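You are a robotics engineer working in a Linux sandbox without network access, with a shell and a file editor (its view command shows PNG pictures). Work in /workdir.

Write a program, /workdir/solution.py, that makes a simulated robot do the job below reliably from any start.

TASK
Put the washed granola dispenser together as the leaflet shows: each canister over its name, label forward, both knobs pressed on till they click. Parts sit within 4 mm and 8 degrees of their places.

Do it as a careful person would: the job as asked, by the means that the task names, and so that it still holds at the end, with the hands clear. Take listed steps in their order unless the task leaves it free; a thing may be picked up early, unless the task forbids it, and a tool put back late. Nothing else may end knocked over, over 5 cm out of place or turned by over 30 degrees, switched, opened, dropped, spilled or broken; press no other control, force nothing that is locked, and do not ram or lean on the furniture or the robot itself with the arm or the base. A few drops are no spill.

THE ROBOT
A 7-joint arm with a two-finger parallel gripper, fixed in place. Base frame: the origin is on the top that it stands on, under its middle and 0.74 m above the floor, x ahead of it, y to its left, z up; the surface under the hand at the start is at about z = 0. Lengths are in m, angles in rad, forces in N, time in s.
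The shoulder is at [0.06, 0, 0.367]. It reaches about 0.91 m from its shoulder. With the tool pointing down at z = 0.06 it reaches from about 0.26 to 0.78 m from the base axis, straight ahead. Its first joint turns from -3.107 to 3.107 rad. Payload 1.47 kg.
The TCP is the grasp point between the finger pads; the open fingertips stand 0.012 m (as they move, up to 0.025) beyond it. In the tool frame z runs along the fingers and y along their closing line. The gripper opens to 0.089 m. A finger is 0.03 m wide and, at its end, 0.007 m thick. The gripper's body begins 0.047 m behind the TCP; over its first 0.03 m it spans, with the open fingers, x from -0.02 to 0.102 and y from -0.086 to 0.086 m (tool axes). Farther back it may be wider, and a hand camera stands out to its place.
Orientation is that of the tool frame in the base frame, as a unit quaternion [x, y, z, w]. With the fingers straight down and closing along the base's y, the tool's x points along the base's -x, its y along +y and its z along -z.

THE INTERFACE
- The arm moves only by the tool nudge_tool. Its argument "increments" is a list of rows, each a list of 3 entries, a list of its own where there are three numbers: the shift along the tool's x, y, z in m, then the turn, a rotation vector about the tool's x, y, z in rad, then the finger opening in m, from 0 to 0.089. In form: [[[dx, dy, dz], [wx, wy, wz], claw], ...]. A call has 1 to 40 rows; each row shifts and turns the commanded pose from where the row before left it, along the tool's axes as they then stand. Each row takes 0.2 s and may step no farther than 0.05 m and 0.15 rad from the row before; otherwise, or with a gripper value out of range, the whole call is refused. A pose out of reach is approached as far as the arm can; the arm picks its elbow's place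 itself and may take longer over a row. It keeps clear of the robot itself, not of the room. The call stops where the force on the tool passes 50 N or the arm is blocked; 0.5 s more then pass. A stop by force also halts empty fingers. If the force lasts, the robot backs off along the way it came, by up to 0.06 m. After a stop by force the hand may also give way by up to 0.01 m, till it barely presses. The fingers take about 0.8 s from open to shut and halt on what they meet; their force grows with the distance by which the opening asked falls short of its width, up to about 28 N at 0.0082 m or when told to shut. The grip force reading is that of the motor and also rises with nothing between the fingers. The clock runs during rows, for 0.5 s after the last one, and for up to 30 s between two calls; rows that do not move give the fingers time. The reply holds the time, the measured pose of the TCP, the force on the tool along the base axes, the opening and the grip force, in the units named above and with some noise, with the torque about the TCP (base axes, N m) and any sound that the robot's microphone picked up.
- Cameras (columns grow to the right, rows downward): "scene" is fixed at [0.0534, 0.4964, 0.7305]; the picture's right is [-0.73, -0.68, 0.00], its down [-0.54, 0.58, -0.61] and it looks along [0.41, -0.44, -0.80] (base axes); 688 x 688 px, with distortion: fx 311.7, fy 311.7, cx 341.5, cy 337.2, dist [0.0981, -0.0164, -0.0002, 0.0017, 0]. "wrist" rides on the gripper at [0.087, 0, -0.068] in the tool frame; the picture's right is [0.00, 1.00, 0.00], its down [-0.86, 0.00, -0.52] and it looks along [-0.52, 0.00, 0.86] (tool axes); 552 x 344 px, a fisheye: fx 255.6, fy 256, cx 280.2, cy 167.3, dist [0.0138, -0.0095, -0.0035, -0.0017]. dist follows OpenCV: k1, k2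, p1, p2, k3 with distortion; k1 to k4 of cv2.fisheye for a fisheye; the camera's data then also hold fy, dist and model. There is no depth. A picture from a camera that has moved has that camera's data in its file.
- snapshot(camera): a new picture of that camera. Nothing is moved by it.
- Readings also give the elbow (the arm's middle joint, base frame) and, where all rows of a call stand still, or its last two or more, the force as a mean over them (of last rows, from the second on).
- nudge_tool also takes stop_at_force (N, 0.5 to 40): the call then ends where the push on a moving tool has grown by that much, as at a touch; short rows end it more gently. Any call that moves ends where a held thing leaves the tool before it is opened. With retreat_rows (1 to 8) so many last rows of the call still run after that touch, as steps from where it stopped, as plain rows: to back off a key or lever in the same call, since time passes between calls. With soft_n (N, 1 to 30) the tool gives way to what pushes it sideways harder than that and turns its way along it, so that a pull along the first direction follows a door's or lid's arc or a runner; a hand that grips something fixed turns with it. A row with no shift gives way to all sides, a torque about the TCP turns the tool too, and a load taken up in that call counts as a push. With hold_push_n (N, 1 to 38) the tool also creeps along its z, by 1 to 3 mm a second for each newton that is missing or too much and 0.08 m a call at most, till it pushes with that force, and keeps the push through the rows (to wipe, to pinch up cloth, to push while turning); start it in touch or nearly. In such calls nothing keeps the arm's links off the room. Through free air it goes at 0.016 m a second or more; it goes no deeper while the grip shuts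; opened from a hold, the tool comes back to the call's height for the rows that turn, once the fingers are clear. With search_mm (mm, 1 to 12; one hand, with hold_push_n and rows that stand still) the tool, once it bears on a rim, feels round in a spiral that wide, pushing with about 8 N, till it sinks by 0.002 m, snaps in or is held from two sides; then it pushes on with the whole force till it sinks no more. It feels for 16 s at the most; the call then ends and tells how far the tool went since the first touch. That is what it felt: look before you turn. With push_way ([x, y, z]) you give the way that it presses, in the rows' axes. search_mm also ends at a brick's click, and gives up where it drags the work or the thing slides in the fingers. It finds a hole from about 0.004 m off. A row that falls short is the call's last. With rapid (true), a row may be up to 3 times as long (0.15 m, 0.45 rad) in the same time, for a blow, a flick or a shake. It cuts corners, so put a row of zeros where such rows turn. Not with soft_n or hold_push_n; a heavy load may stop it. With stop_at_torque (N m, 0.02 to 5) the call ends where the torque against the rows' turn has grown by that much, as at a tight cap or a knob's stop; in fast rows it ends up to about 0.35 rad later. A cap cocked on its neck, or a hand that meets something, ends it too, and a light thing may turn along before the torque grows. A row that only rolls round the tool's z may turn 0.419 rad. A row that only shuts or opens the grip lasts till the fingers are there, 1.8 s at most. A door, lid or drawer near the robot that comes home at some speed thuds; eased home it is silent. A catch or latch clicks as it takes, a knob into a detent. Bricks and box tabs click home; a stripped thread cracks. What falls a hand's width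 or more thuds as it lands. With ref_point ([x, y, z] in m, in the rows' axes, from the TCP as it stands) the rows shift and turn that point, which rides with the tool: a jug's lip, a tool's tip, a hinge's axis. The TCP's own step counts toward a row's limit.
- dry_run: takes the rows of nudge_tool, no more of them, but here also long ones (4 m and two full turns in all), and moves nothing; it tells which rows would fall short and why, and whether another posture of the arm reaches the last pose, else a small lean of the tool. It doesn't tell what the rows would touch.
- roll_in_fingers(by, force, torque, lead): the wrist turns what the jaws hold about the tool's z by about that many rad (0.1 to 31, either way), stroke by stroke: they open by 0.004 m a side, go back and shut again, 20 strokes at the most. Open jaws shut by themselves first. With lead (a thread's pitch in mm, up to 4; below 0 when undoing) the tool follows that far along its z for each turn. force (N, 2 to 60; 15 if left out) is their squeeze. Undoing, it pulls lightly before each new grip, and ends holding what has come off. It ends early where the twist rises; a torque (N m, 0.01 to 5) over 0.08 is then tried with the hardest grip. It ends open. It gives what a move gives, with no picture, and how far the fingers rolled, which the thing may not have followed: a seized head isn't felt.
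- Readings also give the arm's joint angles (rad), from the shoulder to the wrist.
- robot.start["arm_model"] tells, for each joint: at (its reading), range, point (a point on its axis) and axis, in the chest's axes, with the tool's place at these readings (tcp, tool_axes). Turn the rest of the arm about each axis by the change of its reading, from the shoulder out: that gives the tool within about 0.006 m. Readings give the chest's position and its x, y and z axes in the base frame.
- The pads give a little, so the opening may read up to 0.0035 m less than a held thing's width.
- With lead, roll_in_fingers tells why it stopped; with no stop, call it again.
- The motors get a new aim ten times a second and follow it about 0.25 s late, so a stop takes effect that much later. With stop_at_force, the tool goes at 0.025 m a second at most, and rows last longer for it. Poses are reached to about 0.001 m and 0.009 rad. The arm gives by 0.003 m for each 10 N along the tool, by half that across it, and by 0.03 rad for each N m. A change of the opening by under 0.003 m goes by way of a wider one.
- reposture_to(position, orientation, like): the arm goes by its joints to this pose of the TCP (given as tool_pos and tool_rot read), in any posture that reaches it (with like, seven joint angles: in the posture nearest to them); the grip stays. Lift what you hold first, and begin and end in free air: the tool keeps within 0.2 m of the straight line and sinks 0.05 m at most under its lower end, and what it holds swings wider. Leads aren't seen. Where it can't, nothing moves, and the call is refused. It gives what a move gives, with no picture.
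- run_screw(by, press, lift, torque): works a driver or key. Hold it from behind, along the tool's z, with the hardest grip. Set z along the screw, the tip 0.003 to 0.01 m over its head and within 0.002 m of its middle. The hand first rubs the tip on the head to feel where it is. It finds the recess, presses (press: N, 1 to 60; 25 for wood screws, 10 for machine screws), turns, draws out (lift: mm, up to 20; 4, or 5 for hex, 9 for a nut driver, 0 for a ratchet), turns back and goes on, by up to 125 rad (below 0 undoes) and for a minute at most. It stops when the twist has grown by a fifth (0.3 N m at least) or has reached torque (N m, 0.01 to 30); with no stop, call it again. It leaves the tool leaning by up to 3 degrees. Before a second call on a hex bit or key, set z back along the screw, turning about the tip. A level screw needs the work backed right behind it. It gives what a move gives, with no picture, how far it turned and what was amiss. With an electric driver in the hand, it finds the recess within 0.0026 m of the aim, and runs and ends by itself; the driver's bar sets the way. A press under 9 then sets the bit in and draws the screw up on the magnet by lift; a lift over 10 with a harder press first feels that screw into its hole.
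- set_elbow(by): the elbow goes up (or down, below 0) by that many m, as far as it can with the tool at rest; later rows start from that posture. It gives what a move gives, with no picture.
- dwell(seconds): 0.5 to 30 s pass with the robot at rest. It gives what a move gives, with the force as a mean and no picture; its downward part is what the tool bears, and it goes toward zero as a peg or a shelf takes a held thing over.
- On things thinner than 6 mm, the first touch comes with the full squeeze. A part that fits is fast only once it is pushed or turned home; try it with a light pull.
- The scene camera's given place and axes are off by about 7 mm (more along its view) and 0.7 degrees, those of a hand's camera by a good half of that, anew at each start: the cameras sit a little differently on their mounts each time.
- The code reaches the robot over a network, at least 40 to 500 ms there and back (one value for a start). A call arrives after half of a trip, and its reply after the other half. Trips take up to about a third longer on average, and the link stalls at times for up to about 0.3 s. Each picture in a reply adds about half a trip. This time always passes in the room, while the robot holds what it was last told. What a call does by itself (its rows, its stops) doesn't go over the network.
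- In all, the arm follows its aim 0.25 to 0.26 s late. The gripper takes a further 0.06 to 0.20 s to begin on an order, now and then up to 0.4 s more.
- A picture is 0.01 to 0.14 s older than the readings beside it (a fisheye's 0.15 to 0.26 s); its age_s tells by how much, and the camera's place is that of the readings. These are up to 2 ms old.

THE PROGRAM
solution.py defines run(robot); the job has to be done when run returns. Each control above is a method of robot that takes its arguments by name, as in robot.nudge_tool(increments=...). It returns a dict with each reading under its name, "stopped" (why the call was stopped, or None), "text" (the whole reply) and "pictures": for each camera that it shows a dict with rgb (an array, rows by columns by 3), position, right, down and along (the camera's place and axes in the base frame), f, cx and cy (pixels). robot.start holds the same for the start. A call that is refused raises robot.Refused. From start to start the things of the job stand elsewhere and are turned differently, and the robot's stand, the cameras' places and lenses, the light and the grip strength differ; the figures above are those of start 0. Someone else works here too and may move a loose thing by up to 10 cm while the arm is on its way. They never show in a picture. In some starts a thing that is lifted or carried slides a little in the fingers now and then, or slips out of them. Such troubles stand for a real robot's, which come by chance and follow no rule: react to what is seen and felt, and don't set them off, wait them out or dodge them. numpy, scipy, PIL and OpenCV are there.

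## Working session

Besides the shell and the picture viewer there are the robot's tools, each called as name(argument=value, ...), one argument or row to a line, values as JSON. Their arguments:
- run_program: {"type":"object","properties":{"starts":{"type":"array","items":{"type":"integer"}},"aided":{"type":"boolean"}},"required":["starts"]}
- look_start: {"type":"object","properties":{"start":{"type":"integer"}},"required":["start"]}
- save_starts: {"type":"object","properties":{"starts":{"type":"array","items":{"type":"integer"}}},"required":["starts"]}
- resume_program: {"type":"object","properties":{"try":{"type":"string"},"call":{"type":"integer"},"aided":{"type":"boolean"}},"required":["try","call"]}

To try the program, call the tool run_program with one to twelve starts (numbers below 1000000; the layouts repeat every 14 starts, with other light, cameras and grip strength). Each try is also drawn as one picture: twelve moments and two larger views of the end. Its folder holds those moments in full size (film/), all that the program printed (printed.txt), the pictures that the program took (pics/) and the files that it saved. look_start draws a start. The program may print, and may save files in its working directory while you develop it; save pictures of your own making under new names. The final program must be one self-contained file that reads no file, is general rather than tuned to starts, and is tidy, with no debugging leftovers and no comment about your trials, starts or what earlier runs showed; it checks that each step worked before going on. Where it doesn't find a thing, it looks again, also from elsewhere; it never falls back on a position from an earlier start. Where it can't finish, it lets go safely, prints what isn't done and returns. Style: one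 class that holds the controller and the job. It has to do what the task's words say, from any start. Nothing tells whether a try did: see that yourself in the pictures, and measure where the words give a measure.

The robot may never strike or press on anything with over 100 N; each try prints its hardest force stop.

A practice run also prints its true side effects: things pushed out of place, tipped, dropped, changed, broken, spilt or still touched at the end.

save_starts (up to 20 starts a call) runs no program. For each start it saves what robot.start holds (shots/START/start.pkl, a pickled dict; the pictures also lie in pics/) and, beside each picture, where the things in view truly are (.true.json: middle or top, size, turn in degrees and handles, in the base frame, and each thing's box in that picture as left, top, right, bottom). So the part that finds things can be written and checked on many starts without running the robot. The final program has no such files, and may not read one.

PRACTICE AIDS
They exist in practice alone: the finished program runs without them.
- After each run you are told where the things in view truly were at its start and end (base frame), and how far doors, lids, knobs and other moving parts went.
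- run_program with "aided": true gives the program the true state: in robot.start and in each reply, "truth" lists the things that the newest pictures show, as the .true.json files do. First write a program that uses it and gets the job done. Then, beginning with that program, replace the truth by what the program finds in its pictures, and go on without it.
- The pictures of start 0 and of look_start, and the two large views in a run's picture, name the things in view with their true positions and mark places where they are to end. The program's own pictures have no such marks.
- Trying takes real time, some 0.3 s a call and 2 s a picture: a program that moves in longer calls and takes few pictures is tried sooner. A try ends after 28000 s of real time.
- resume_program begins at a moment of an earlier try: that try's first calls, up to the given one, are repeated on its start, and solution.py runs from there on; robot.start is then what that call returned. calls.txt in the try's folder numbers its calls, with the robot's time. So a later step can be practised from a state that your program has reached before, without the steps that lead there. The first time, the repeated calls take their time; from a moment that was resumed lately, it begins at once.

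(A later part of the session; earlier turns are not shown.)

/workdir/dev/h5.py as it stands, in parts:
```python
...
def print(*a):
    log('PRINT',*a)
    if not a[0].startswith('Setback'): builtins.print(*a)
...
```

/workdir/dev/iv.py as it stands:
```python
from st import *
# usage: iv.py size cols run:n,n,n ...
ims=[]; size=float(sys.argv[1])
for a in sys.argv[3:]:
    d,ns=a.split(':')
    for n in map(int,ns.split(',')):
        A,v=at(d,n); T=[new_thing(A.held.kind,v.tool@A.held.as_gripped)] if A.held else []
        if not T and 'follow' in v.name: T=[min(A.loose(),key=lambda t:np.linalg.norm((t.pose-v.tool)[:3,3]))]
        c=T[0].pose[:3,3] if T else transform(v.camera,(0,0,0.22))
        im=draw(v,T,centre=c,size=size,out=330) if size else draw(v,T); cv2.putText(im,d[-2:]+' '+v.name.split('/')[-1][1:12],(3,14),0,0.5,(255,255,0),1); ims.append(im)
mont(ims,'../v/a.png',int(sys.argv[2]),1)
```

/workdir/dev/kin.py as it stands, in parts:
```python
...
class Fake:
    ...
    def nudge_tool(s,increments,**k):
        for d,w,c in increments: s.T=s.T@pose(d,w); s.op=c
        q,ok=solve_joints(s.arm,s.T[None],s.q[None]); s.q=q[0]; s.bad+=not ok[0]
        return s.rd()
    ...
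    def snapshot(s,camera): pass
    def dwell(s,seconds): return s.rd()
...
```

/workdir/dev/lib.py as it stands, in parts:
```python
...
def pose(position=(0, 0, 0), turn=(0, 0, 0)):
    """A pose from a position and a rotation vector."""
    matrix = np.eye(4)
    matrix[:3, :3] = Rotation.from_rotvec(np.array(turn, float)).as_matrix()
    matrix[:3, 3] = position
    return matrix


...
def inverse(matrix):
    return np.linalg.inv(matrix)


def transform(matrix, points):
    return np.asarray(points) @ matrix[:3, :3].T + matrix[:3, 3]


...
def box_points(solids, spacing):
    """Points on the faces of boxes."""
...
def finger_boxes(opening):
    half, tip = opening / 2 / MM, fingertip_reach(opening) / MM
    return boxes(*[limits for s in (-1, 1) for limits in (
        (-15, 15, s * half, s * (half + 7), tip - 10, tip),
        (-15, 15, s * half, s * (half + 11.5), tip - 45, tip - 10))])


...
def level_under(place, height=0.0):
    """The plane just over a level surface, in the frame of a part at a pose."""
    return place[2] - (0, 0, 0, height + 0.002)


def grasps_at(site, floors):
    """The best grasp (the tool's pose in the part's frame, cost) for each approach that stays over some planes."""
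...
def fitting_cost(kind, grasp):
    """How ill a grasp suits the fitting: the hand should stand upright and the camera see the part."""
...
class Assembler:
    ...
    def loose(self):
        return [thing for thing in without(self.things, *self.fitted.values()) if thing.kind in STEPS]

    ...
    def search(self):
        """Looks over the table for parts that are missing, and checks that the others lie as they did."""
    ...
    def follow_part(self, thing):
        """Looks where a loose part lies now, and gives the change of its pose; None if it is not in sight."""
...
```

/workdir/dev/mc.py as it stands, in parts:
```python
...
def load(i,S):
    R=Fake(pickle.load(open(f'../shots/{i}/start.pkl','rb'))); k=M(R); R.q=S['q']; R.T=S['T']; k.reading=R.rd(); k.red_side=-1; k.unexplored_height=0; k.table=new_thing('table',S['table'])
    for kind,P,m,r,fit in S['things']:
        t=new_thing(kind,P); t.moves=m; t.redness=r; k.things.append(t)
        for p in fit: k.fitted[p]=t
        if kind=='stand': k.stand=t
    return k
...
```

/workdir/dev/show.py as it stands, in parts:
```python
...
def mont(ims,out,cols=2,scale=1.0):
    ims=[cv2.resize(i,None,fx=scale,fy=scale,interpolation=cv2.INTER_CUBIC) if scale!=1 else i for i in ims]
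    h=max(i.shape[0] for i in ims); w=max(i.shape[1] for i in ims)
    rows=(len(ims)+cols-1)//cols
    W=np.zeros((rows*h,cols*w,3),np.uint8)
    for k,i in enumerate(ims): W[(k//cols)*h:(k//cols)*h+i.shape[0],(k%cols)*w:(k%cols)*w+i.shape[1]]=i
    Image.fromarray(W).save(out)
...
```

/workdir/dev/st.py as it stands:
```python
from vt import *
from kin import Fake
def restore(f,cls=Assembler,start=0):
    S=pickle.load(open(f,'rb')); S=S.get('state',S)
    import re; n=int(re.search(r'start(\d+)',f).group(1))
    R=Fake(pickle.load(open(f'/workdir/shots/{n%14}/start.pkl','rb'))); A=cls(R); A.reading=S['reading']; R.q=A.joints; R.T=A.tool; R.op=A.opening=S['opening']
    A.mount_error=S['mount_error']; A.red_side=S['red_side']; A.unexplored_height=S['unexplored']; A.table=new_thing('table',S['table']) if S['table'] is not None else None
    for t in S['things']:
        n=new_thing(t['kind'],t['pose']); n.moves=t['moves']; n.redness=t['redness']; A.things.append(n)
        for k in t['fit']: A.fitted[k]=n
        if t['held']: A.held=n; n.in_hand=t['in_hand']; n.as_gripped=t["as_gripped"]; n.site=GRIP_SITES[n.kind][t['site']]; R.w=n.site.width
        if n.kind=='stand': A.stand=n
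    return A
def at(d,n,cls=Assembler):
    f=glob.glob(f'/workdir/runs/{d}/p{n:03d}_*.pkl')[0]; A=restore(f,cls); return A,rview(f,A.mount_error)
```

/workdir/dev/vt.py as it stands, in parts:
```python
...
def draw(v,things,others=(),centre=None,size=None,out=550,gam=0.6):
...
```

```bash
cd /workdir; cat > /tmp/a.py <<'EOF'
from st import *
np.set_printoptions(precision=1)
for d,n in (('022_start54',53),('022_start54',72)):
    A,v=at(d,n); I=inverse(A.held.in_hand); print(np.round(I[:3],3).tolist())
    for b in finger_boxes(0.008)[:2]:
        print(1000*transform(I,box_points(b[None],1))[[0,1,4,5]].ravel())
for site in GRIP_SITES['wheel'][:1]:
  for g,c in grasps_at(site,[*site.floors,level_under(RESTS['wheel'][0])]):
    if g[1,0]>0 and abs(g[1,2])<0.6: print(round(np.degrees(np.arcsin(g[1,2]))),1000*g[:3,3],round(c,2),round(fitting_cost('wheel',g),2),1000*transform(g,box_points(finger_boxes(0.008)[:1],1))[[1,5]].ravel())
EOF
dev/py /tmp/a.py; grep -h "press wheel" runs/01[6-9]*/log.txt runs/02[0-2]*/log.txt | awk '{print $3}' | sort | uniq -c; for d in runs/01[79]_* runs/02[0-2]_*; do awk -v d=${d:5} '/^TAKE/{k=$2} /STOP.*press_home/ && k=="wheel"{n++} /press wheel/{printf "%s:%d ", d, n; n=0}' $d/log.txt; done | sed 's/_start/_/g'
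```

```text
[[0.005, 1.0, 0.001, -0.001], [0.991, -0.005, 0.134, -0.05], [0.134, 0.0, -0.991, 0.009]]
[-11.6 -63.2  -7.7 -11.6 -61.8 -17.6 -11.5 -33.4  -3.6 -11.5 -32.1 -13.5]
[-16.2 -67.8  27.  -16.1 -63.1  -7.7 -16.  -38.1  31.1 -16.  -33.4  -3.6]
[[0.002, 1.0, 0.0, -0.0], [0.99, -0.002, 0.138, -0.051], [0.138, 0.0, -0.99, 0.01]]
[-11.1 -63.9  -7.3 -11.1 -62.5 -17.2 -11.  -34.2  -3.1 -11.  -32.8 -13. ]
[-15.6 -68.7  27.4 -15.6 -63.9  -7.3 -15.6 -39.   31.5 -15.5 -34.2  -3.1]
-16 [ -0.  -52.8  10.9] 1.72 0.03 [-11.  -74.1  -9.  -11.  -45.2 -17.3]
-8 [ -0.  -49.9   9.4] 0.88 0.0 [-11.  -68.2 -13.2 -11.  -38.5 -17.4]
0 [ -0. -47.   8.] 0.25 0.04 [-11. -62. -17. -11. -32. -17.]
8 [ -0.  -50.5   9.7] 0.68 0.0 [-11.  -61.9 -17.2 -11.  -32.2 -13. ]
16 [ -0.  -53.3  12.9] 1.04 0.03 [-11.  -60.9 -15.3 -11.  -32.   -7. ]
24 [ -0.  -56.2  12.7] 1.21 0.14 [-11.  -59.7 -16.3 -11.  -32.3  -4.1]
32 [ -0.  -58.1  13.8] 1.31 0.33 [-11.  -57.6 -15.4 -11.  -32.2   0.5]
     49 False
     77 True
017_18:0 017_18:0 017_20:2 017_20:2 017_20:2 017_20:4 017_20:2 017_20:2 017_20:4 017_20:2 017_20:2 017_20:2 017_20:2 017_20:2 017_20:3 017_23:0 017_23:0 017_24:0 017_24:2 017_24:2 017_24:2 017_24:2 017_24:4 017_24:4 017_24:0 017_25:0 017_25:0 017_32:1 017_32:2 017_32:2 017_32:2 017_32:2 017_32:2 017_32:2 017_32:2 017_32:2 017_32:4 017_32:2 017_32:2 017_32:2 017_32:2 017_32:2 017_32:2 017_32:2 017_32:1 019_30:2 019_30:1 019_33:2 019_33:0 019_33:0 019_34:3 019_34:1 019_34:3 019_37:0 019_37:1 019_39:3 019_39:3 019_39:1 019_41:1 019_41:4 020_42:0 020_42:2 020_43:0 020_43:2 020_44:1 020_44:0 020_45:2 020_45:1 020_45:1 020_46:2 020_46:2 020_47:1 020_47:0 021_48:1 021_49:0 021_49:2 021_50:0 021_50:0 021_52:1 021_52:1 021_53:0 021_53:0 022_54:2 022_54:2 022_54:2 022_54:3 022_54:4 022_55:0 022_55:0 022_56:0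 022_56:1 022_58:0 022_58:1 022_59:2 022_59:2 022_59:3 022_59:2 022_60:1 022_60:2 022_60:2 022_60:0 
```

```bash
cd /workdir; cat > solution.py <<'EOF'
import numpy as np
from scipy.spatial.transform import Rotation as R
def run(robot):
    r=robot.dwell(seconds=0.5); M=R.from_quat(r['tool_rot']).as_matrix(); op=[0]
    def go(d,n,**k):
        return robot.nudge_tool(increments=[[(np.array(d)@M/n).tolist(),[0,0,0],op[0]]]*n,**k)
    def show(r,t=True):
        T=robot.snapshot(camera='wrist')['truth'] if t else []; m=robot.dwell(seconds=1.5)
        print(m['tool_pos'],m['text'].split('mean force:')[1].split('\n')[0],str(r['stopped'])[:4],*[t['centre'] for t in T if t['name'] in('paddle wheel','wheel housing') and t['centre'][0]>0.4])
    r=go([0.001,-0.0012,-0.018],18,stop_at_force=3); show(r)
    r=go([0,0,-0.012],12,stop_at_force=3); show(r)
    r=go([0,0,-0.012],12,stop_at_force=3); show(r)
    r=go([0,0,-0.007],7,stop_at_force=3); show(r)
    op[0]=0.02; go([0,0,0],4); go([0,0,0.004],4)
    for k in range(9):
        r=go([0,0.0006,0],2); show(r,k%4==0)
EOF
```

```text
(no output)
```

resume_program(
  try="022_start54",
  call=270,
  aided=true,
)

```text
start 54: the program ran to its end; ended at 509 s after 36 calls; force stops 0; side effects: disp housing1 is still touched; picture: runs/025_start54/film.png
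truly, at the start (base frame, m): black spout middle [0.349, -0.036, 0.019], turned 27.0 degrees; wheel housing middle [0.178, 0.128, 0.025], turned 138.0 degrees; paddle wheel middle [0.224, -0.015, 0.02], turned -7.0 degrees; granola canister middle [0.304, 0.364, 0.068], turned -129.0 degrees; canister lid middle [0.129, 0.27, 0.016], turned 63.0 degrees; black spout middle [0.474, -0.031, 0.019], turned -9.0 degrees; wheel housing middle [0.813, 0.16, 0.025], turned 158.0 degrees; paddle wheel middle [0.641, 0.0, 0.02], turned -2.0 degrees; muesli canister middle [0.642, 0.177, 0.068], turned 158.0 degrees; canister lid middle [0.775, -0.014, 0.016], turned 17.0 degrees; ribbed knob middle [0.163, 0.048, 0.011], turned 93.0 degrees; ribbed knob middle [0.466, 0.046, 0.011], turned 130.0 degrees
truly, at the end (base frame, m): black spout middle [0.328, 0.17, 0.106], turned 90.0 degrees; wheel housing middle [0.329, 0.171, 0.15], turned 180.0 degrees; paddle wheel middle [0.224, -0.015, 0.02], turned -7.0 degrees; granola canister middle [0.304, 0.364, 0.068], turned -129.0 degrees; canister lid middle [0.129, 0.27, 0.016], turned 63.0 degrees; black spout middle [0.472, 0.17, 0.106], turned 0.0 degrees; wheel housing middle [0.472, 0.171, 0.15], turned 0.0 degrees; paddle wheel middle [0.472, 0.16, 0.15], turned 0.0 degrees; muesli canister middle [0.642, 0.177, 0.068], turned 158.0 degrees; canister lid middle [0.775, -0.014, 0.016], turned 17.0 degrees; ribbed knob middle [0.163, 0.048, 0.011], turned 93.0 degrees; ribbed knob middle [0.466, 0.046, 0.011], turned 130.0 degrees; dispenser stand middle [0.4, 0.171, 0.08], turned 0.0 degrees; leaflet middle [0.695, 0.411, 0.133], turned 1.0 degrees
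[0.4729, 0.1203, 0.1941]  [-0.06, 0.05, -0.32] None [0.472, 0.171, 0.15] [0.473, 0.16, 0.185]
[0.4726, 0.1216, 0.1823]  [0.07, -0.11, -0.4] None [0.472, 0.171, 0.15] [0.473, 0.161, 0.174]
[0.4724, 0.1211, 0.1707]  [0.02, 0.11, -0.5] None [0.473, 0.171, 0.15] [0.473, 0.161, 0.162]
[0.4729, 0.1213, 0.1694]  [-0.42, -0.86, -0.36] stop [0.473, 0.171, 0.15] [0.473, 0.161, 0.161]
[0.4731, 0.1226, 0.1727]  [-0.07, -0.05, -0.08] None [0.473, 0.17, 0.15] [0.472, 0.159, 0.15]
[0.4722, 0.1229, 0.1737]  [-0.07, -0.18, 0.02] None
[0.4722, 0.1229, 0.1737]  [-0.09, -0.18, 0.11] None
[0.4732, 0.1234, 0.1745]  [0.23, -2.46, -0.83] None
[0.4733, 0.1236, 0.1738]  [0.67, -3.47, 0.03] None [0.473, 0.171, 0.15] [0.472, 0.16, 0.15]
[0.4732, 0.1236, 0.1738]  [0.81, -3.58, -0.27] None
[0.4727, 0.1236, 0.1748]  [0.55, -3.79, -0.85] None
[0.4728, 0.1238, 0.1747]  [0.1, -6.72, -0.76] None
[0.4725, 0.1239, 0.1744]  [0.71, -7.08, -0.59] None [0.472, 0.171, 0.15] [0.472, 0.16, 0.15]
```

```bash
cd /workdir; grep -E "ADV|follow|seated|press|TAKE|PRINT|check|PUT|SEARCH" runs/022_start54/log.txt | cut -c1-170 | sed -n '/left 3.047/,$p' | head -60; ls runs/022_start54/s*.pkl | xargs -n1 basename | tr '\n' ' '
```

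```text
   press wheel True left 3.047 clicked False
ADV 394
   p076_inspect seated housing False misfit 7.706 10.069 no truth like 1.16 2
   p076_inspect seated wheel True misfit 3.418 1.164 no truth like 0.962 2
   p078_inspect seated housing False misfit 7.775 10.096 no truth like 1.135 4
   p078_inspect seated wheel True misfit 3.121 0.692 no truth like 0.913 4
PRINT Setback: the housing does not sit in its place.
ADV 405
PRINT Setback: the housing is out of reach.
ADV 405
SEARCH ['housing'] [array([0.47735479, 0.17021047, 0.        ])]
   p087_check_find check housing [-0.234  0.136  0.029] 1.135 38 False no truth [(0.22, 547), (0.18, 616)] 
   p089_check_find check housing [-0.258  0.118  0.029] 1.019 26 False no truth [(0.17, 444), (0.2, 448)] 
   p091_check_find check housing [-0.208  0.112  0.029] 1.018 26 False no truth [(0.18, 452), (0.2, 459)] 
   p093_check_find check housing [-0.242  0.115  0.05 ] 0.892 38 False no truth [(0.2, 659), (0.23, 613)] 
   p095_check_find check housing [-0.242  0.115  0.   ] 0.83 44 False no truth [(0.21, 665), (0.21, 624)] 
   p097_check_find check housing [0.287 0.158 0.064] 0.617 884 True no truth [(0.69, 414), (0.63, 468), (0.63, 1313), (0.58, 1350)] 
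TAKE housing [0.287 0.158 0.064] cost 5.418 lean 45 t 817.8 call 474 cpu 199
   p098_follow_part follow housing False no truth like [(0.29, 205), (0.47, 274), (0.46, 282), (0.47, 150)] 
PRINT Setback: the housing is not where it was.
ADV 482
SEARCH ['housing'] [array([0.28691507, 0.15779349, 0.        ])]
   p107_check_find check housing [0.333 0.183 0.042] 0.869 908 True no truth [(0.65, 349), (0.72, 396), (0.84, 1318), (0.81, 1325)] 
PRINT Setback: the housing is out of reach.
ADV 512
SEARCH ['housing'] [array([0.33267327, 0.18256515, 0.        ])]
   p116_check_find check housing [0.476 0.147 0.042] 0.829 1064 False no truth [(0.6, 309), (0.62, 346)] 
   p118_check_find check housing [-0.234  0.09   0.029] 0.825 37 False no truth [(0.17, 515), (0.17, 575)] 
   p120_check_find check housing [0.476 0.152 0.041] 0.819 887 False no truth [(0.51, 363), (0.57, 400)] 
   p131_check_find check housing [-0.197  0.12   0.026] 0.778 34 False no truth [(0.13, 452), (0.16, 451)] 
   p133_inspect seated housing False misfit 8.023 10.752 no truth like 1.128 2
   p135_inspect seated housing False misfit 7.938 10.433 no truth like 1.121 4
PRINT Setback: the housing does not sit in its place.
ADV 632
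TAKE housing [0.477 0.17  0.13 ] cost 2.936 lean 13 t 1109.3 call 632 cpu 316
   p136_follow_part follow housing 0.243 no truth like [(1.11, 307), (0.35, 177), (0.27, 223), (0.44, 269)] 
   p137_follow_part follow housing 0.423 no truth like [(1.14, 285), (0.36, 100), (0.22, 166), (0.33, 289)] 
PUT housing
   p139_follow_part follow housing 0.728 no truth like [(1.11, 360), (1.11, 360), (0.96, 331), (0.44, 353)] 
ADV 662
TAKE housing [0.588 0.002 0.   ] cost 2.092 lean 7 t 1160.3 call 662 cpu 329
   p140_follow_part follow housing 0.698 no truth like [(1.1, 354), (1.09, 354), (0.92, 323), (0.43, 310)] 
   p141_follow_part follow housing 0.353 no truth like [(1.08, 311), (1.05, 311), (0.92, 242), (0.57, 204)] 
PUT housing
   p143_follow_part follow housing 0.78 no truth like [(1.09, 354), (1.09, 354), (0.91, 323), (0.36, 366)] 
ADV 690
TAKE housing [ 0.548 -0.018  0.   ] cost 1.903 lean 0 t 1213.6 call 690 cpu 339
   p144_follow_part follow housing 0.413 no truth like [(1.1, 356), (1.09, 356), (0.94, 327), (0.5, 337)] 
   p145_follow_part follow housing 0.286 no truth like [(1.04, 324), (1.04, 324), (0.91, 270), (0.48, 113)] 
PUT housing
   p147_follow_part follow housing 0.528 no truth like [(1.1, 356), (1.09, 356), (0.92, 327), (0.44, 315)] 
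ADV 718
TAKE housing [0.627 0.001 0.   ] cost 2.35 lean 7 t 1264.2 call 718 cpu 350
   p148_follow_part follow housing 0.311 no truth like [(1.09, 360), (1.09, 360), (0.94, 331), (0.04, 184)] 
   p149_follow_part follow housing 0.356 no truth like [(1.0, 346), (0.99, 346), (0.8, 317), (0.25, 102)] 
PUT housing
   p151_follow_part follow housing 1.016 no truth like [(1.07, 360), (1.07, 360), (0.93, 331), (0.36, 290)] 
ADV 750
TAKE housing [0.13  0.442 0.   ] cost 2.673 lean 32 t 1320.3 call 750 cpu 357
   p152_follow_part follow housing 0.768 no truth like [(1.13, 331), (1.12, 331), (0.95, 293), (0.35, 326)] 
s0049.pkl s0080.pkl s0085.pkl s0114.pkl s0119.pkl s0138.pkl s0197.pkl s0202.pkl s0237.pkl s0242.pkl s0293.pkl s0306.pkl s0317.pkl s0345.pkl s0350.pkl s0394.pkl s0405.pkl s0482.pkl s0512.pkl s0632.pkl s0662.pkl s0690.pkl s0718.pkl s0750.pkl s0786.pkl s0820.pkl s0853.pkl s0884.pkl s0916.pkl s0952.pkl s0983.pkl s1014.pkl s1045.pkl s1076.pkl s1089.pkl s1094.pkl s1106.pkl s1206.pkl s1286.pkl s1291.pkl 
```

```bash
cd /workdir/dev; ./py iv.py 0.3 4 022_start57:47,48,58,59,69,70,82,85 2>&1 | tail -3; (./py mc.py spout 0 6 0 1 2 3 4 5 6 > m1.txt 2>&1 & ./py mc.py spout 0 6 7 8 9 10 11 12 13 > m2.txt 2>&1; wait; cat m1.txt m2.txt | cut -c1-200)
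```

```text
FAIL spout L0 s3 rest2 loc [ 0.14 -0.16] r 0.41  sp4.0/11>put {reach spout} 4s
FAIL spout L1 s0 rest2 loc [-0.02 -0.16] r 0.49  sp0.9/0 sp3.5/4>put {reach spout} 5s
FAIL spout L1 s4 rest2 loc [-0.13 -0.  ] r 0.33  sp6.1/27>put {reach spout} 4s
FAIL spout L1 s5 rest2 loc [-0.05 -0.04] r 0.41  sp6.9/60>put {reach spout} 2s
FAIL spout L2 s1 rest2 loc [-0.09 -0.19] r 0.59  sp1.0/0 sp3.6/4>put {reach spout} 5s
FAIL spout L2 s2 rest2 loc [ 0.02 -0.14] r 0.48  sp3.6/4>put {reach spout} 3s
FAIL spout L3 s0 rest0 loc [-0.06  0.  ] r 0.44  {reach spout} 0s
FAIL spout L3 s5 rest2 loc [ 0.02 -0.06] r 0.52  sp0.8/0 sp5.2/20>put {reach spout} 3s
FAIL spout L5 s0 rest2 loc [ 0.18 -0.12] r 0.23  whA4.2/17>put sp5.7/28>put {reach spout} 11s
FAIL spout L5 s3 rest0 loc [ 0.11 -0.03] r 0.32  {reach spout} 1s
FAIL spout L5 s5 rest2 loc [ 0.12 -0.05] r 0.31  sp7.6/28>put {reach spout} 2s
FAIL spout L6 s5 rest2 loc [ 0.05 -0.04] r 0.52  sp0.8/0 sp6.0/52>put {reach spout} 2s
spout 30 of 42
FAIL spout L7 s0 rest2 loc [ 0.29 -0.15] r 0.21  wh2.6/15>put {reach spout} 14s
FAIL spout L7 s3 rest2 loc [ 0.23 -0.03] r 0.30  sp4.8/11>put {reach spout} 2s
FAIL spout L8 s0 rest2 loc [-0.02 -0.19] r 0.38  sp3.9/11>put {reach spout} 4s
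FAIL spout L11 s1 rest2 loc [ 0.04 -0.02] r 0.46  sp1.0/7 {reach spout} 1s
FAIL spout L11 s3 rest2 loc [ 0.24 -0.11] r 0.65  sp1.0/7 sp4.9/20>put {reach spout} 4s
FAIL spout L12 s0 rest2 loc [-0.06 -0.13] r 0.34  sp4.3/12>put {reach spout} 4s
FAIL spout L13 s0 rest2 loc [-0.   -0.12] r 0.50  sp3.9/4>put {reach spout} 4s
spout 35 of 42
```

View /workdir/v/a.png

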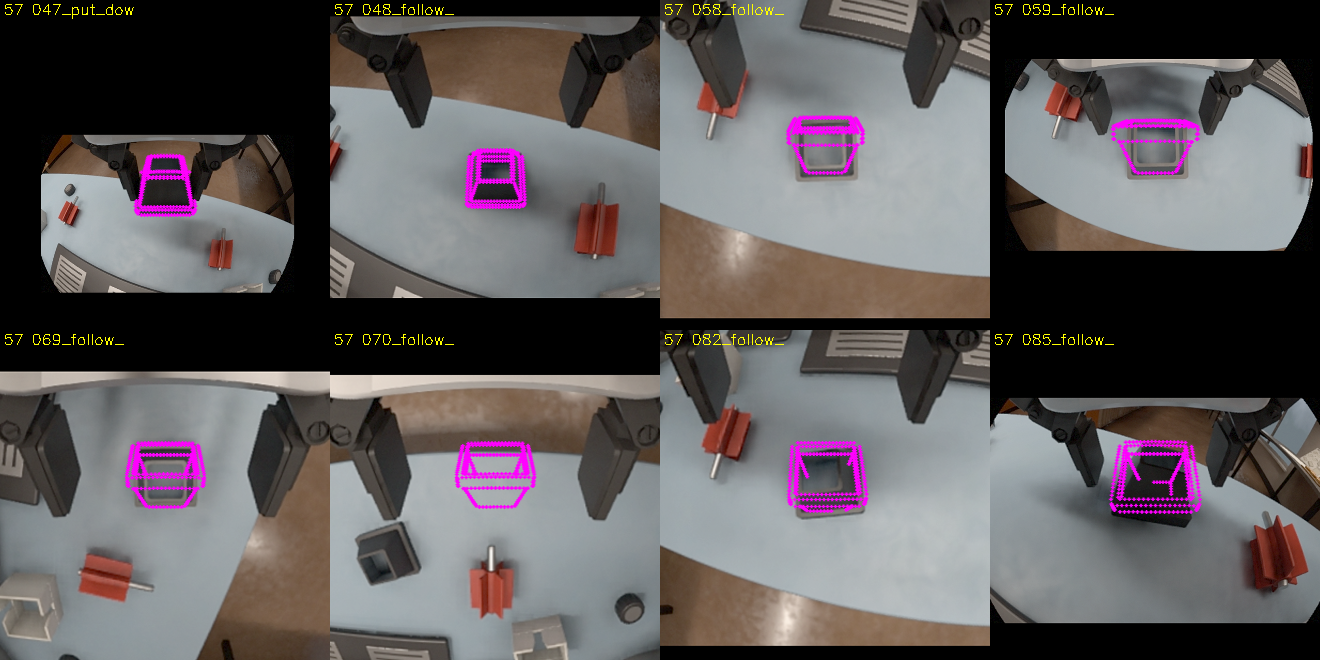

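```bash
cd /workdir/dev; (timeout 560 ./py mc.py housing 0 5 > m1.txt 2>&1 & (timeout 200 ./py mc.py lid 0 4 > m2.txt 2>&1; timeout 350 ./py mc.py canister 0 2 >> m2.txt 2>&1); wait; cat m1.txt m2.txt | cut -c1-170); cat s2.py | head -20
```

```text
FAIL housing L0 s0 rest0 loc [0.08 0.03] r 0.49  {reach housing} 0s
FAIL housing L0 s4 rest0 loc [0.1  0.03] r 0.48  {reach housing} 0s
FAIL housing L1 s1 rest1 loc [0.11 0.03] r 0.57  ho1.0/15 {reach housing} 1s
FAIL housing L1 s2 rest0 loc [-0.06  0.02] r 0.39  {reach housing} 0s
FAIL housing L1 s3 rest3 loc [-0.02 -0.03] r 0.44  ho0.5/7 hoC6.2/36>put {reach housing} 6s
FAIL housing L3 s0 rest1 loc [ 0.02 -0.03] r 0.54  ho0.8/7 {reach housing} 1s
FAIL housing L3 s3 rest0 loc [-0.03 -0.  ] r 0.48  {reach housing} 0s
FAIL housing L7 s3 rest0 loc [0.04 0.03] r 0.50  {reach housing} 0s
FAIL housing L10 s2 rest0 loc [-0.05 -0.02] r 0.45  {reach housing} 0s
FAIL housing L11 s1 rest0 loc [0.05 0.01] r 0.49  hoB4.5/24 {reach housing} 2s
ok   housing L11 s4 rest2 loc [-0.07 -0.01] r 0.38  ho1.3/7 hoC10.7/62>put[rt None 1s]>put hoC9.9/17 {there is no clear way} 6s
FAIL housing L12 s1 rest2 loc [-0.03 -0.01] r 0.41  ho2.0/40 {reach housing} 1s
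FAIL housing L13 s1 rest1 loc [-0.02 -0.01] r 0.48  ho0.7/8 {reach housing} 1s
housing 58 of 70
FAIL lid L0 s0 rest0 loc [-0.09  0.03] r 0.66  {reach lid} 1s
FAIL lid L0 s1 rest0 loc [-0.1  -0.01] r 0.66  {reach lid} 1s
FAIL lid L0 s2 rest2 loc [0.37 0.05] r 0.25  liA1.7/40 {reach lid} 1s
FAIL lid L1 s0 rest0 loc [0.07 0.02] r 0.52  li1.1/32 {reach lid} 2s
FAIL lid L1 s1 rest0 loc [ 0.08 -0.02] r 0.54  li1.6/15 {reach lid} 4s
FAIL lid L2 s0 rest0 loc [ 0.08 -0.02] r 0.45  {reach lid} 1s
FAIL lid L2 s2 rest2 loc [-0.26 -0.04] r 0.77  liC1.0/15 {reach lid} 2s
FAIL lid L2 s3 rest1 loc [-0.29  0.02] r 0.81  {reach lid} 0s
FAIL lid L3 s3 rest1 loc [-0.04 -0.02] r 0.47  liB1.2/32 {reach lid} 1s
FAIL lid L4 s0 rest1 loc [-0.06 -0.  ] r 0.36  {reach lid} 0s
FAIL lid L4 s2 rest3 loc [-0.21 -0.05] r 0.26  {reach lid} 0s
FAIL lid L4 s3 rest1 loc [0.12 0.14] r 0.53  liC0.5/15 {reach lid} 1s
FAIL lid L5 s0 rest1 loc [-0.08  0.  ] r 0.51  li0.3/7 {reach lid} 1s
FAIL lid L5 s1 rest1 loc [0.39 0.03] r 0.20  li0.3/7 {reach lid} 1s
FAIL lid L7 s3 rest0 loc [0.08 0.01] r 0.46  {reach lid} 1s
FAIL lid L8 s0 rest1 loc [ 0.21 -0.1 ] r 0.62  {reach lid} 0s
FAIL lid L8 s2 rest1 loc [ 0.2  -0.06] r 0.61  {reach lid} 0s
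FAIL lid L10 s0 rest1 loc [-0.09  0.04] r 0.43  {reach lid} 0s
FAIL lid L11 s0 rest3 loc [-0.18  0.05] r 0.31  {reach lid} 0s
FAIL lid L13 s3 rest1 loc [ 0.17 -0.1 ] r 0.67  liA1.4/24 {reach lid} 3s
lid 36 of 56
FAIL canister L0 s0 rest2 loc [-0.23  0.12] r 0.75  caD2.4/6>put {reach canister} 3s
FAIL canister L3 s1 rest5 loc [0.21 0.08] r 0.73  caE5.6/52>put {reach canister} 5s
FAIL canister L4 s0 rest4 loc [-0.11  0.18] r 0.30  caD6.9/1>put {reach canister} 2s
FAIL canister L5 s1 rest2 loc [-0.06  0.24] r 0.64  caD2.0/6>put {reach canister} 3s
FAIL canister L6 s1 rest2 loc [0.03 0.15] r 0.52  {reach canister} 1s
FAIL canister L7 s0 rest5 loc [-0.26  0.12] r 0.82  liA3.2/32>put caE5.5/44>put {reach canister} 9s
FAIL canister L12 s0 rest3 loc [-0.1   0.22] r 0.53  caE2.2/6>put {reach canister} 3s
FAIL canister L12 s1 rest3 loc [0.23 0.05] r 0.60  caE4.0/1>put {reach canister} 4s
canister 20 of 28
import glob,re,sys,collections
takes=collections.Counter(); slips=collections.defaultdict(list); runs=0
for d in sorted(sum([glob.glob('../runs/'+a) for a in sys.argv[1:]],[])):
    try: L=open(d+'/log.txt').read().split('\n')
    except: continue
    runs+=1; chaos=False; C=open(d+'/calls2.txt').read().split('\n') if glob.glob(d+'/calls2.txt') else []
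    for i,l in enumerate(L):
        if l.startswith('TAKE'): kind=l.split()[1]; chaos=False; lean=re.search(r'lean (\d+)',l).group(1)
        if 'gripped' in l: takes[kind]+=1; w=l.split()[1]
        if 'CHAOS' in l: chaos=True
        if 'slipped out' in l and not chaos:
            m=[x for x in L[max(i-3,0):i] if 'STOP' in x]
            slips[kind].append(d[8:]+' w%s lean%s '%(w,lean)+(' '.join(m[0].split()[2:3]+m[0].split()[5:6])[:40] if m else ''))
print(runs,takes)
for k,v in slips.items(): print(k,len(v)); [print('   ',x) for x in v]
```

```bash
cd /workdir/dev; ./py s2.py '01*' '02*' | cut -c1-110; grep -E "PRINT|STOP.*(reposture|force on the tool passed)" ../runs/022_start{55,56,58,59,60}/log.txt | cut -c8-220; grep -h "5[0-9]\.[0-9]* N\|passed" ../runs/022_start60/calls2.txt | cut -c1-250 | head
```

```text
/022_start55/log.txt:PRINT Setback: the wheel slipped out of the fingers.
/022_start55/log.txt:PRINT The dispenser is put together.
/022_start56/log.txt:PRINT The dispenser is put together.
/022_start58/log.txt:PRINT Setback: the fingers met something on their way to the housing.
/022_start58/log.txt:PRINT Setback: the canister is not where it was.
/022_start58/log.txt:PRINT The dispenser is put together.
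/022_start59/log.txt:PRINT The dispenser is put together.
/022_start60/log.txt:   STOP 6 nudge_tool 14 None move/find_stand/survey/survey/run t 12.8 [0.3318, 0.2064, 0.4061] F [-0.1, -0.5, -0.4] op 0.0887 0.0 stopped in row 12: the force on the tool passed its limit at 5
/022_start60/log.txt:PRINT Setback: the lid is not where it was.
/022_start60/log.txt:PRINT The dispenser is put together.
6 nudge_tool 14 None move/find_stand/survey/survey/run t 12.8 [0.3318, 0.2064, 0.4061] F [-0.1, -0.5, -0.4] op 0.0887 0.0 stopped in row 12: the force on the tool passed its limit at 55 N (the readings are from after the stop); the commanded pose is Traceback (most recent call last):
  File "/workdir/dev/s2.py", line 9, in <module>
    if 'gripped' in l: takes[kind]+=1; w=l.split()[1]
                             ^^^^
NameError: name 'kind' is not defined
```

```bash
cd /workdir/dev; head -8 ../runs/022_start60/calls2.txt | cut -c1-120; cat > /tmp/a.py <<'EOF'
from st import *
import re,ast
np.set_printoptions(precision=3)
seen={}
for d in sorted(glob.glob('../runs/01[6-9]_*')+glob.glob('../runs/02[0-2]_*')):
    n=int(re.search(r'start(\d+)',d).group(1))
    try: S=pickle.load(open(sorted(glob.glob(d+'/s0*.pkl'))[0],'rb')); l=open(d+'/calls2.txt').readline()
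    except Exception: continue
    p=np.array(ast.literal_eval(re.search(r' t [\d.]+ (\[.*?\])',l).group(1))); T=S['table']; r=np.linalg.norm(p[:2]); a=p*0.4/r
    f=lambda p:transform(inverse(T),p)
    seen.setdefault(n%14,{})[n]='%d: r%.2f wall %.2f→%.2f'%(n,r,0.348-f(p)[1],0.348-f(a)[1]); seen[n%14]['base']='base %s'%np.round(f(np.zeros(3))[:2],2)
for k in sorted(seen): print(k,' | '.join(seen[k].values()))
EOF
./py /tmp/a.py
```

```text
1 nudge_tool 5 None move/find_stand/survey/survey/run t 5.0 [0.2687, 0.1737, 0.361] F [-0.2, -0.4, 0.2] op 0.0886 0.0 No
2 nudge_tool 5 None move/find_stand/survey/survey/run t 6.5 [0.3368, 0.2146, 0.4085] F [-4.8, -10.2, -2.2] op 0.0871 0.1
3 nudge_tool 1 None move/find_stand/survey/survey/run t 7.3 [0.3366, 0.2151, 0.4102] F [-4.5, -8.2, -0.7] op 0.0879 0.0 
4 dwell 0 None look/<lambda>/find_stand/survey/survey t 8.3 [0.3368, 0.2151, 0.4106] F [-4.4, -8.5, 1.1] op 0.0885 0.0 N
6 nudge_tool 14 None move/find_stand/survey/survey/run t 12.8 [0.3318, 0.2064, 0.4061] F [-0.1, -0.5, -0.4] op 0.0887 0.
7 dwell 0 None look/<lambda>/find_stand/survey/survey t 13.8 [0.3321, 0.2062, 0.4066] F [-0.6, -1.0, 0.5] op 0.0887 0.2 
9 nudge_tool 19 None move/find_stand/survey/survey/run t 20.0 [0.3318, 0.2064, 0.4061] F [0.7, 0.6, 0.1] op 0.0887 0.0 N
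10 dwell 0 None look/<lambda>/find_stand/survey/survey t 21.0 [0.3318, 0.2064, 0.4059] F [0.0, -0.3, 0.4] op 0.0887 0.2 
0 42: r0.38 wall 0.31→0.30 | base [ 0.55 -0.18] | 56: r0.39 wall 0.65→0.65
1 29: r0.51 wall 0.70→0.62 | base [-0.45  0.02] | 43: r0.46 wall 0.14→0.17 | 57: r0.39 wall 0.43→0.43
2 16: r0.39 wall 0.70→0.70 | base [ 0.5  -0.23] | 30: r0.46 wall 0.17→0.22 | 44: r0.46 wall 0.51→0.52 | 58: r0.41 wall 0.30→0.31
3 17: r0.52 wall 0.48→0.48 | base [-0.5  -0.13] | 31: r0.42 wall 0.46→0.46 | 45: r0.42 wall 0.19→0.20 | 59: r0.36 wall 0.68→0.70
4 18: r0.47 wall 0.64→0.58 | base [-0.4   0.07] | 32: r0.46 wall 0.39→0.37 | 46: r0.46 wall 0.19→0.20 | 60: r0.32 wall 0.11→0.06
5 33: r0.53 wall 0.33→0.39 | base [ 0.4  -0.23] | 47: r0.45 wall 0.16→0.20
6 20: r0.41 wall 0.11→0.12 | base [-0.45  0.02] | 34: r0.46 wall 0.71→0.65 | 48: r0.40 wall 0.24→0.24
7 49: r0.44 wall 0.21→0.25 | base [ 0.5  -0.23]
8 50: r0.46 wall 0.29→0.33 | base [-0.4  -0.23]
9 23: r0.46 wall 0.65→0.63 | base [-0.45 -0.18] | 37: r0.51 wall 0.75→0.70 | 51: r0.46 wall 0.63→0.62
10 24: r0.47 wall 0.68→0.65 | base [-0.5  -0.13] | 52: r0.44 wall 0.75→0.72
11 25: r0.51 wall 0.37→0.41 | base [-0.4  -0.23] | 39: r0.41 wall 0.48→0.49 | 53: r0.37 wall 0.33→0.31
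12 26: r0.49 wall 0.29→0.34 | base [-0.4  -0.23] | 54: r0.48 wall 0.83→0.79
13 27: r0.49 wall 0.11→0.18 | base [-0.5  -0.13] | 41: r0.41 wall 0.36→0.36 | 55: r0.53 wall 0.16→0.24
```

View /workdir/runs/022_start60/film.png

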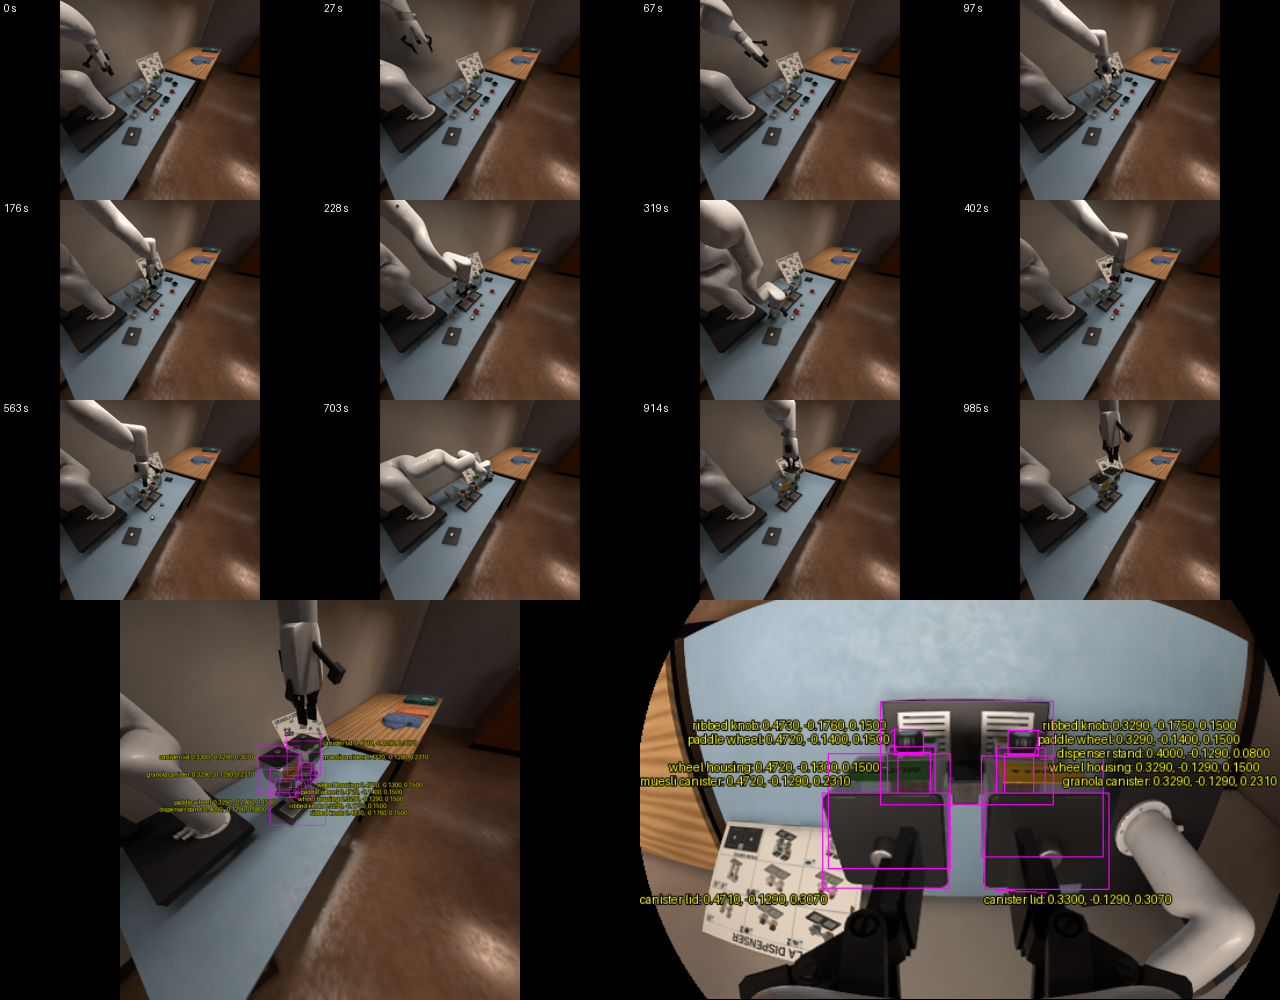

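```bash
cd /workdir/dev; sed -i 's/runs+=1; chaos=False;/runs+=1; chaos=False; kind=w=lean="?";/' s2.py; ./py s2.py '01*' '02*' | cut -c1-110; grep -B6 -A3 "met something" ../runs/022_start58/log.txt | cut -c1-200
```

```text
71 Counter({'housing': 127, 'spout': 115, 'wheel': 114, 'knob': 112, '?': 89, 'canister': 75, 'lid': 71})
wheel 9
    014_start16 w0.008 lean7 
    015_start25 w0.003 lean0 
    015_start26 w0.008 lean19 
    016_start25 w0.008 lean34 reposture_to travel/insert/advance/advan
    017_start20 w0.008 lean15 nudge_tool move/leave_by/take/take/advan
    020_start43 w0.008 lean7 reposture_to travel/insert/insert/advanc
    020_start45 w0.008 lean19 reposture_to travel/insert/insert/advanc
    021_start51 w0.008 lean7 reposture_to travel/insert/advance/advan
    022_start55 w0.007 lean19 nudge_tool move/leave_by/take/take/advan
spout 3
    015_start20 w0.058 lean7 nudge_tool move/feel_way/travel/insert/a
    016_start20 w0.058 lean0 reposture_to travel/insert/advance/advan
    022_start57 w0.058 lean0 reposture_to travel/insert/insert/advanc
knob 10
    015_start20 w0.035 lean56 nudge_tool move/feel_way/insert/advance/
    015_start20 w0.034 lean56 nudge_tool move/leave_by/take/take/advan
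    015_start20 w0.036 lean48 nudge_tool move/settle/insert/advance/ad
    015_start20 w0.033 lean17 nudge_tool move/press_home/press_home/in
    015_start25 w0.034 lean55 
    015_start25 w0.034 lean16 nudge_tool move/press_home/press_home/in
    015_start25 w0.034 lean48 nudge_tool move/press_home/press_home/in
    016_start20 w0.035 lean48 reposture_to travel/insert/advance/advan
    016_start32 w0.008 lean48 
    017_start32 w0.007 lean48 
canister 1
    017_start32 w0.024 lean0 
lid 2
    019_start30 w0.023 lean48 
    019_start37 w0.024 lean15 reposture_to travel/insert/insert/advanc
housing 1
    022_start54 w0.058 lean40 nudge_tool move/leave_by/take/take/advan
   p032_inspect seated housing True misfit 0.866 0.164 no truth like 1.093 2
ADV 153
TAKE housing [ 0.082 -0.176  0.   ] cost 1.516 lean 15 t 299.2 call 153 cpu 93
   p033_follow_part follow housing 0.798 no truth like [(1.11, 346), (1.11, 346), (0.9, 309), (0.7, 227)] 
   STOP 161 nudge_tool 15 4 move/feel_way/take/take/advance t 317.7 [0.0824, -0.1863, 0.0844] F [0.6, 0.8, -0.4] op 0.0821 0.0 stopped in row 7: the force on the tool changed by as much as was asked; 
   STOP 162 nudge_tool 39 4 move/feel_way/take/take/advance t 320.3 [0.0821, -0.1834, 0.0778] F [0.2, 0.0, 0.1] op 0.0821 0.0 stopped in row 9: the force on the tool changed by as much as was asked; t
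PRINT Setback: the fingers met something on their way to the housing.
ADV 164
TAKE housing [ 0.081 -0.175  0.   ] cost 2.524 lean 15 t 323.1 call 164 cpu 94
   p034_follow_part follow housing 0.229 no truth like [(1.13, 346), (1.13, 346), (0.93, 308), (0.67, 212)] 
```

```bash
cd /workdir/dev; cat > /tmp/a.py <<'EOF'
from st import *
ims=[]
for n in (69,85,88,71):
    A,v=at('022_start57',n); t=min([t for t in A.loose() if t.kind=='spout'],key=lambda t:np.linalg.norm((t.pose-v.tool)[:3,3])); A.look=lambda:v
    A.follow_part(t); print(n,t.pose[:3,3]); ims.append(draw(v,[t],out=640))
mont(ims,'../v/a.png',2,1)
EOF
./py /tmp/a.py
```

```text
69 [-0.06 -0.41  0.01]
85 [-0.03 -0.4  -0.01]
88 [ 0.19 -0.47 -0.01]
71 [ 0.17 -0.44  0.01]
```

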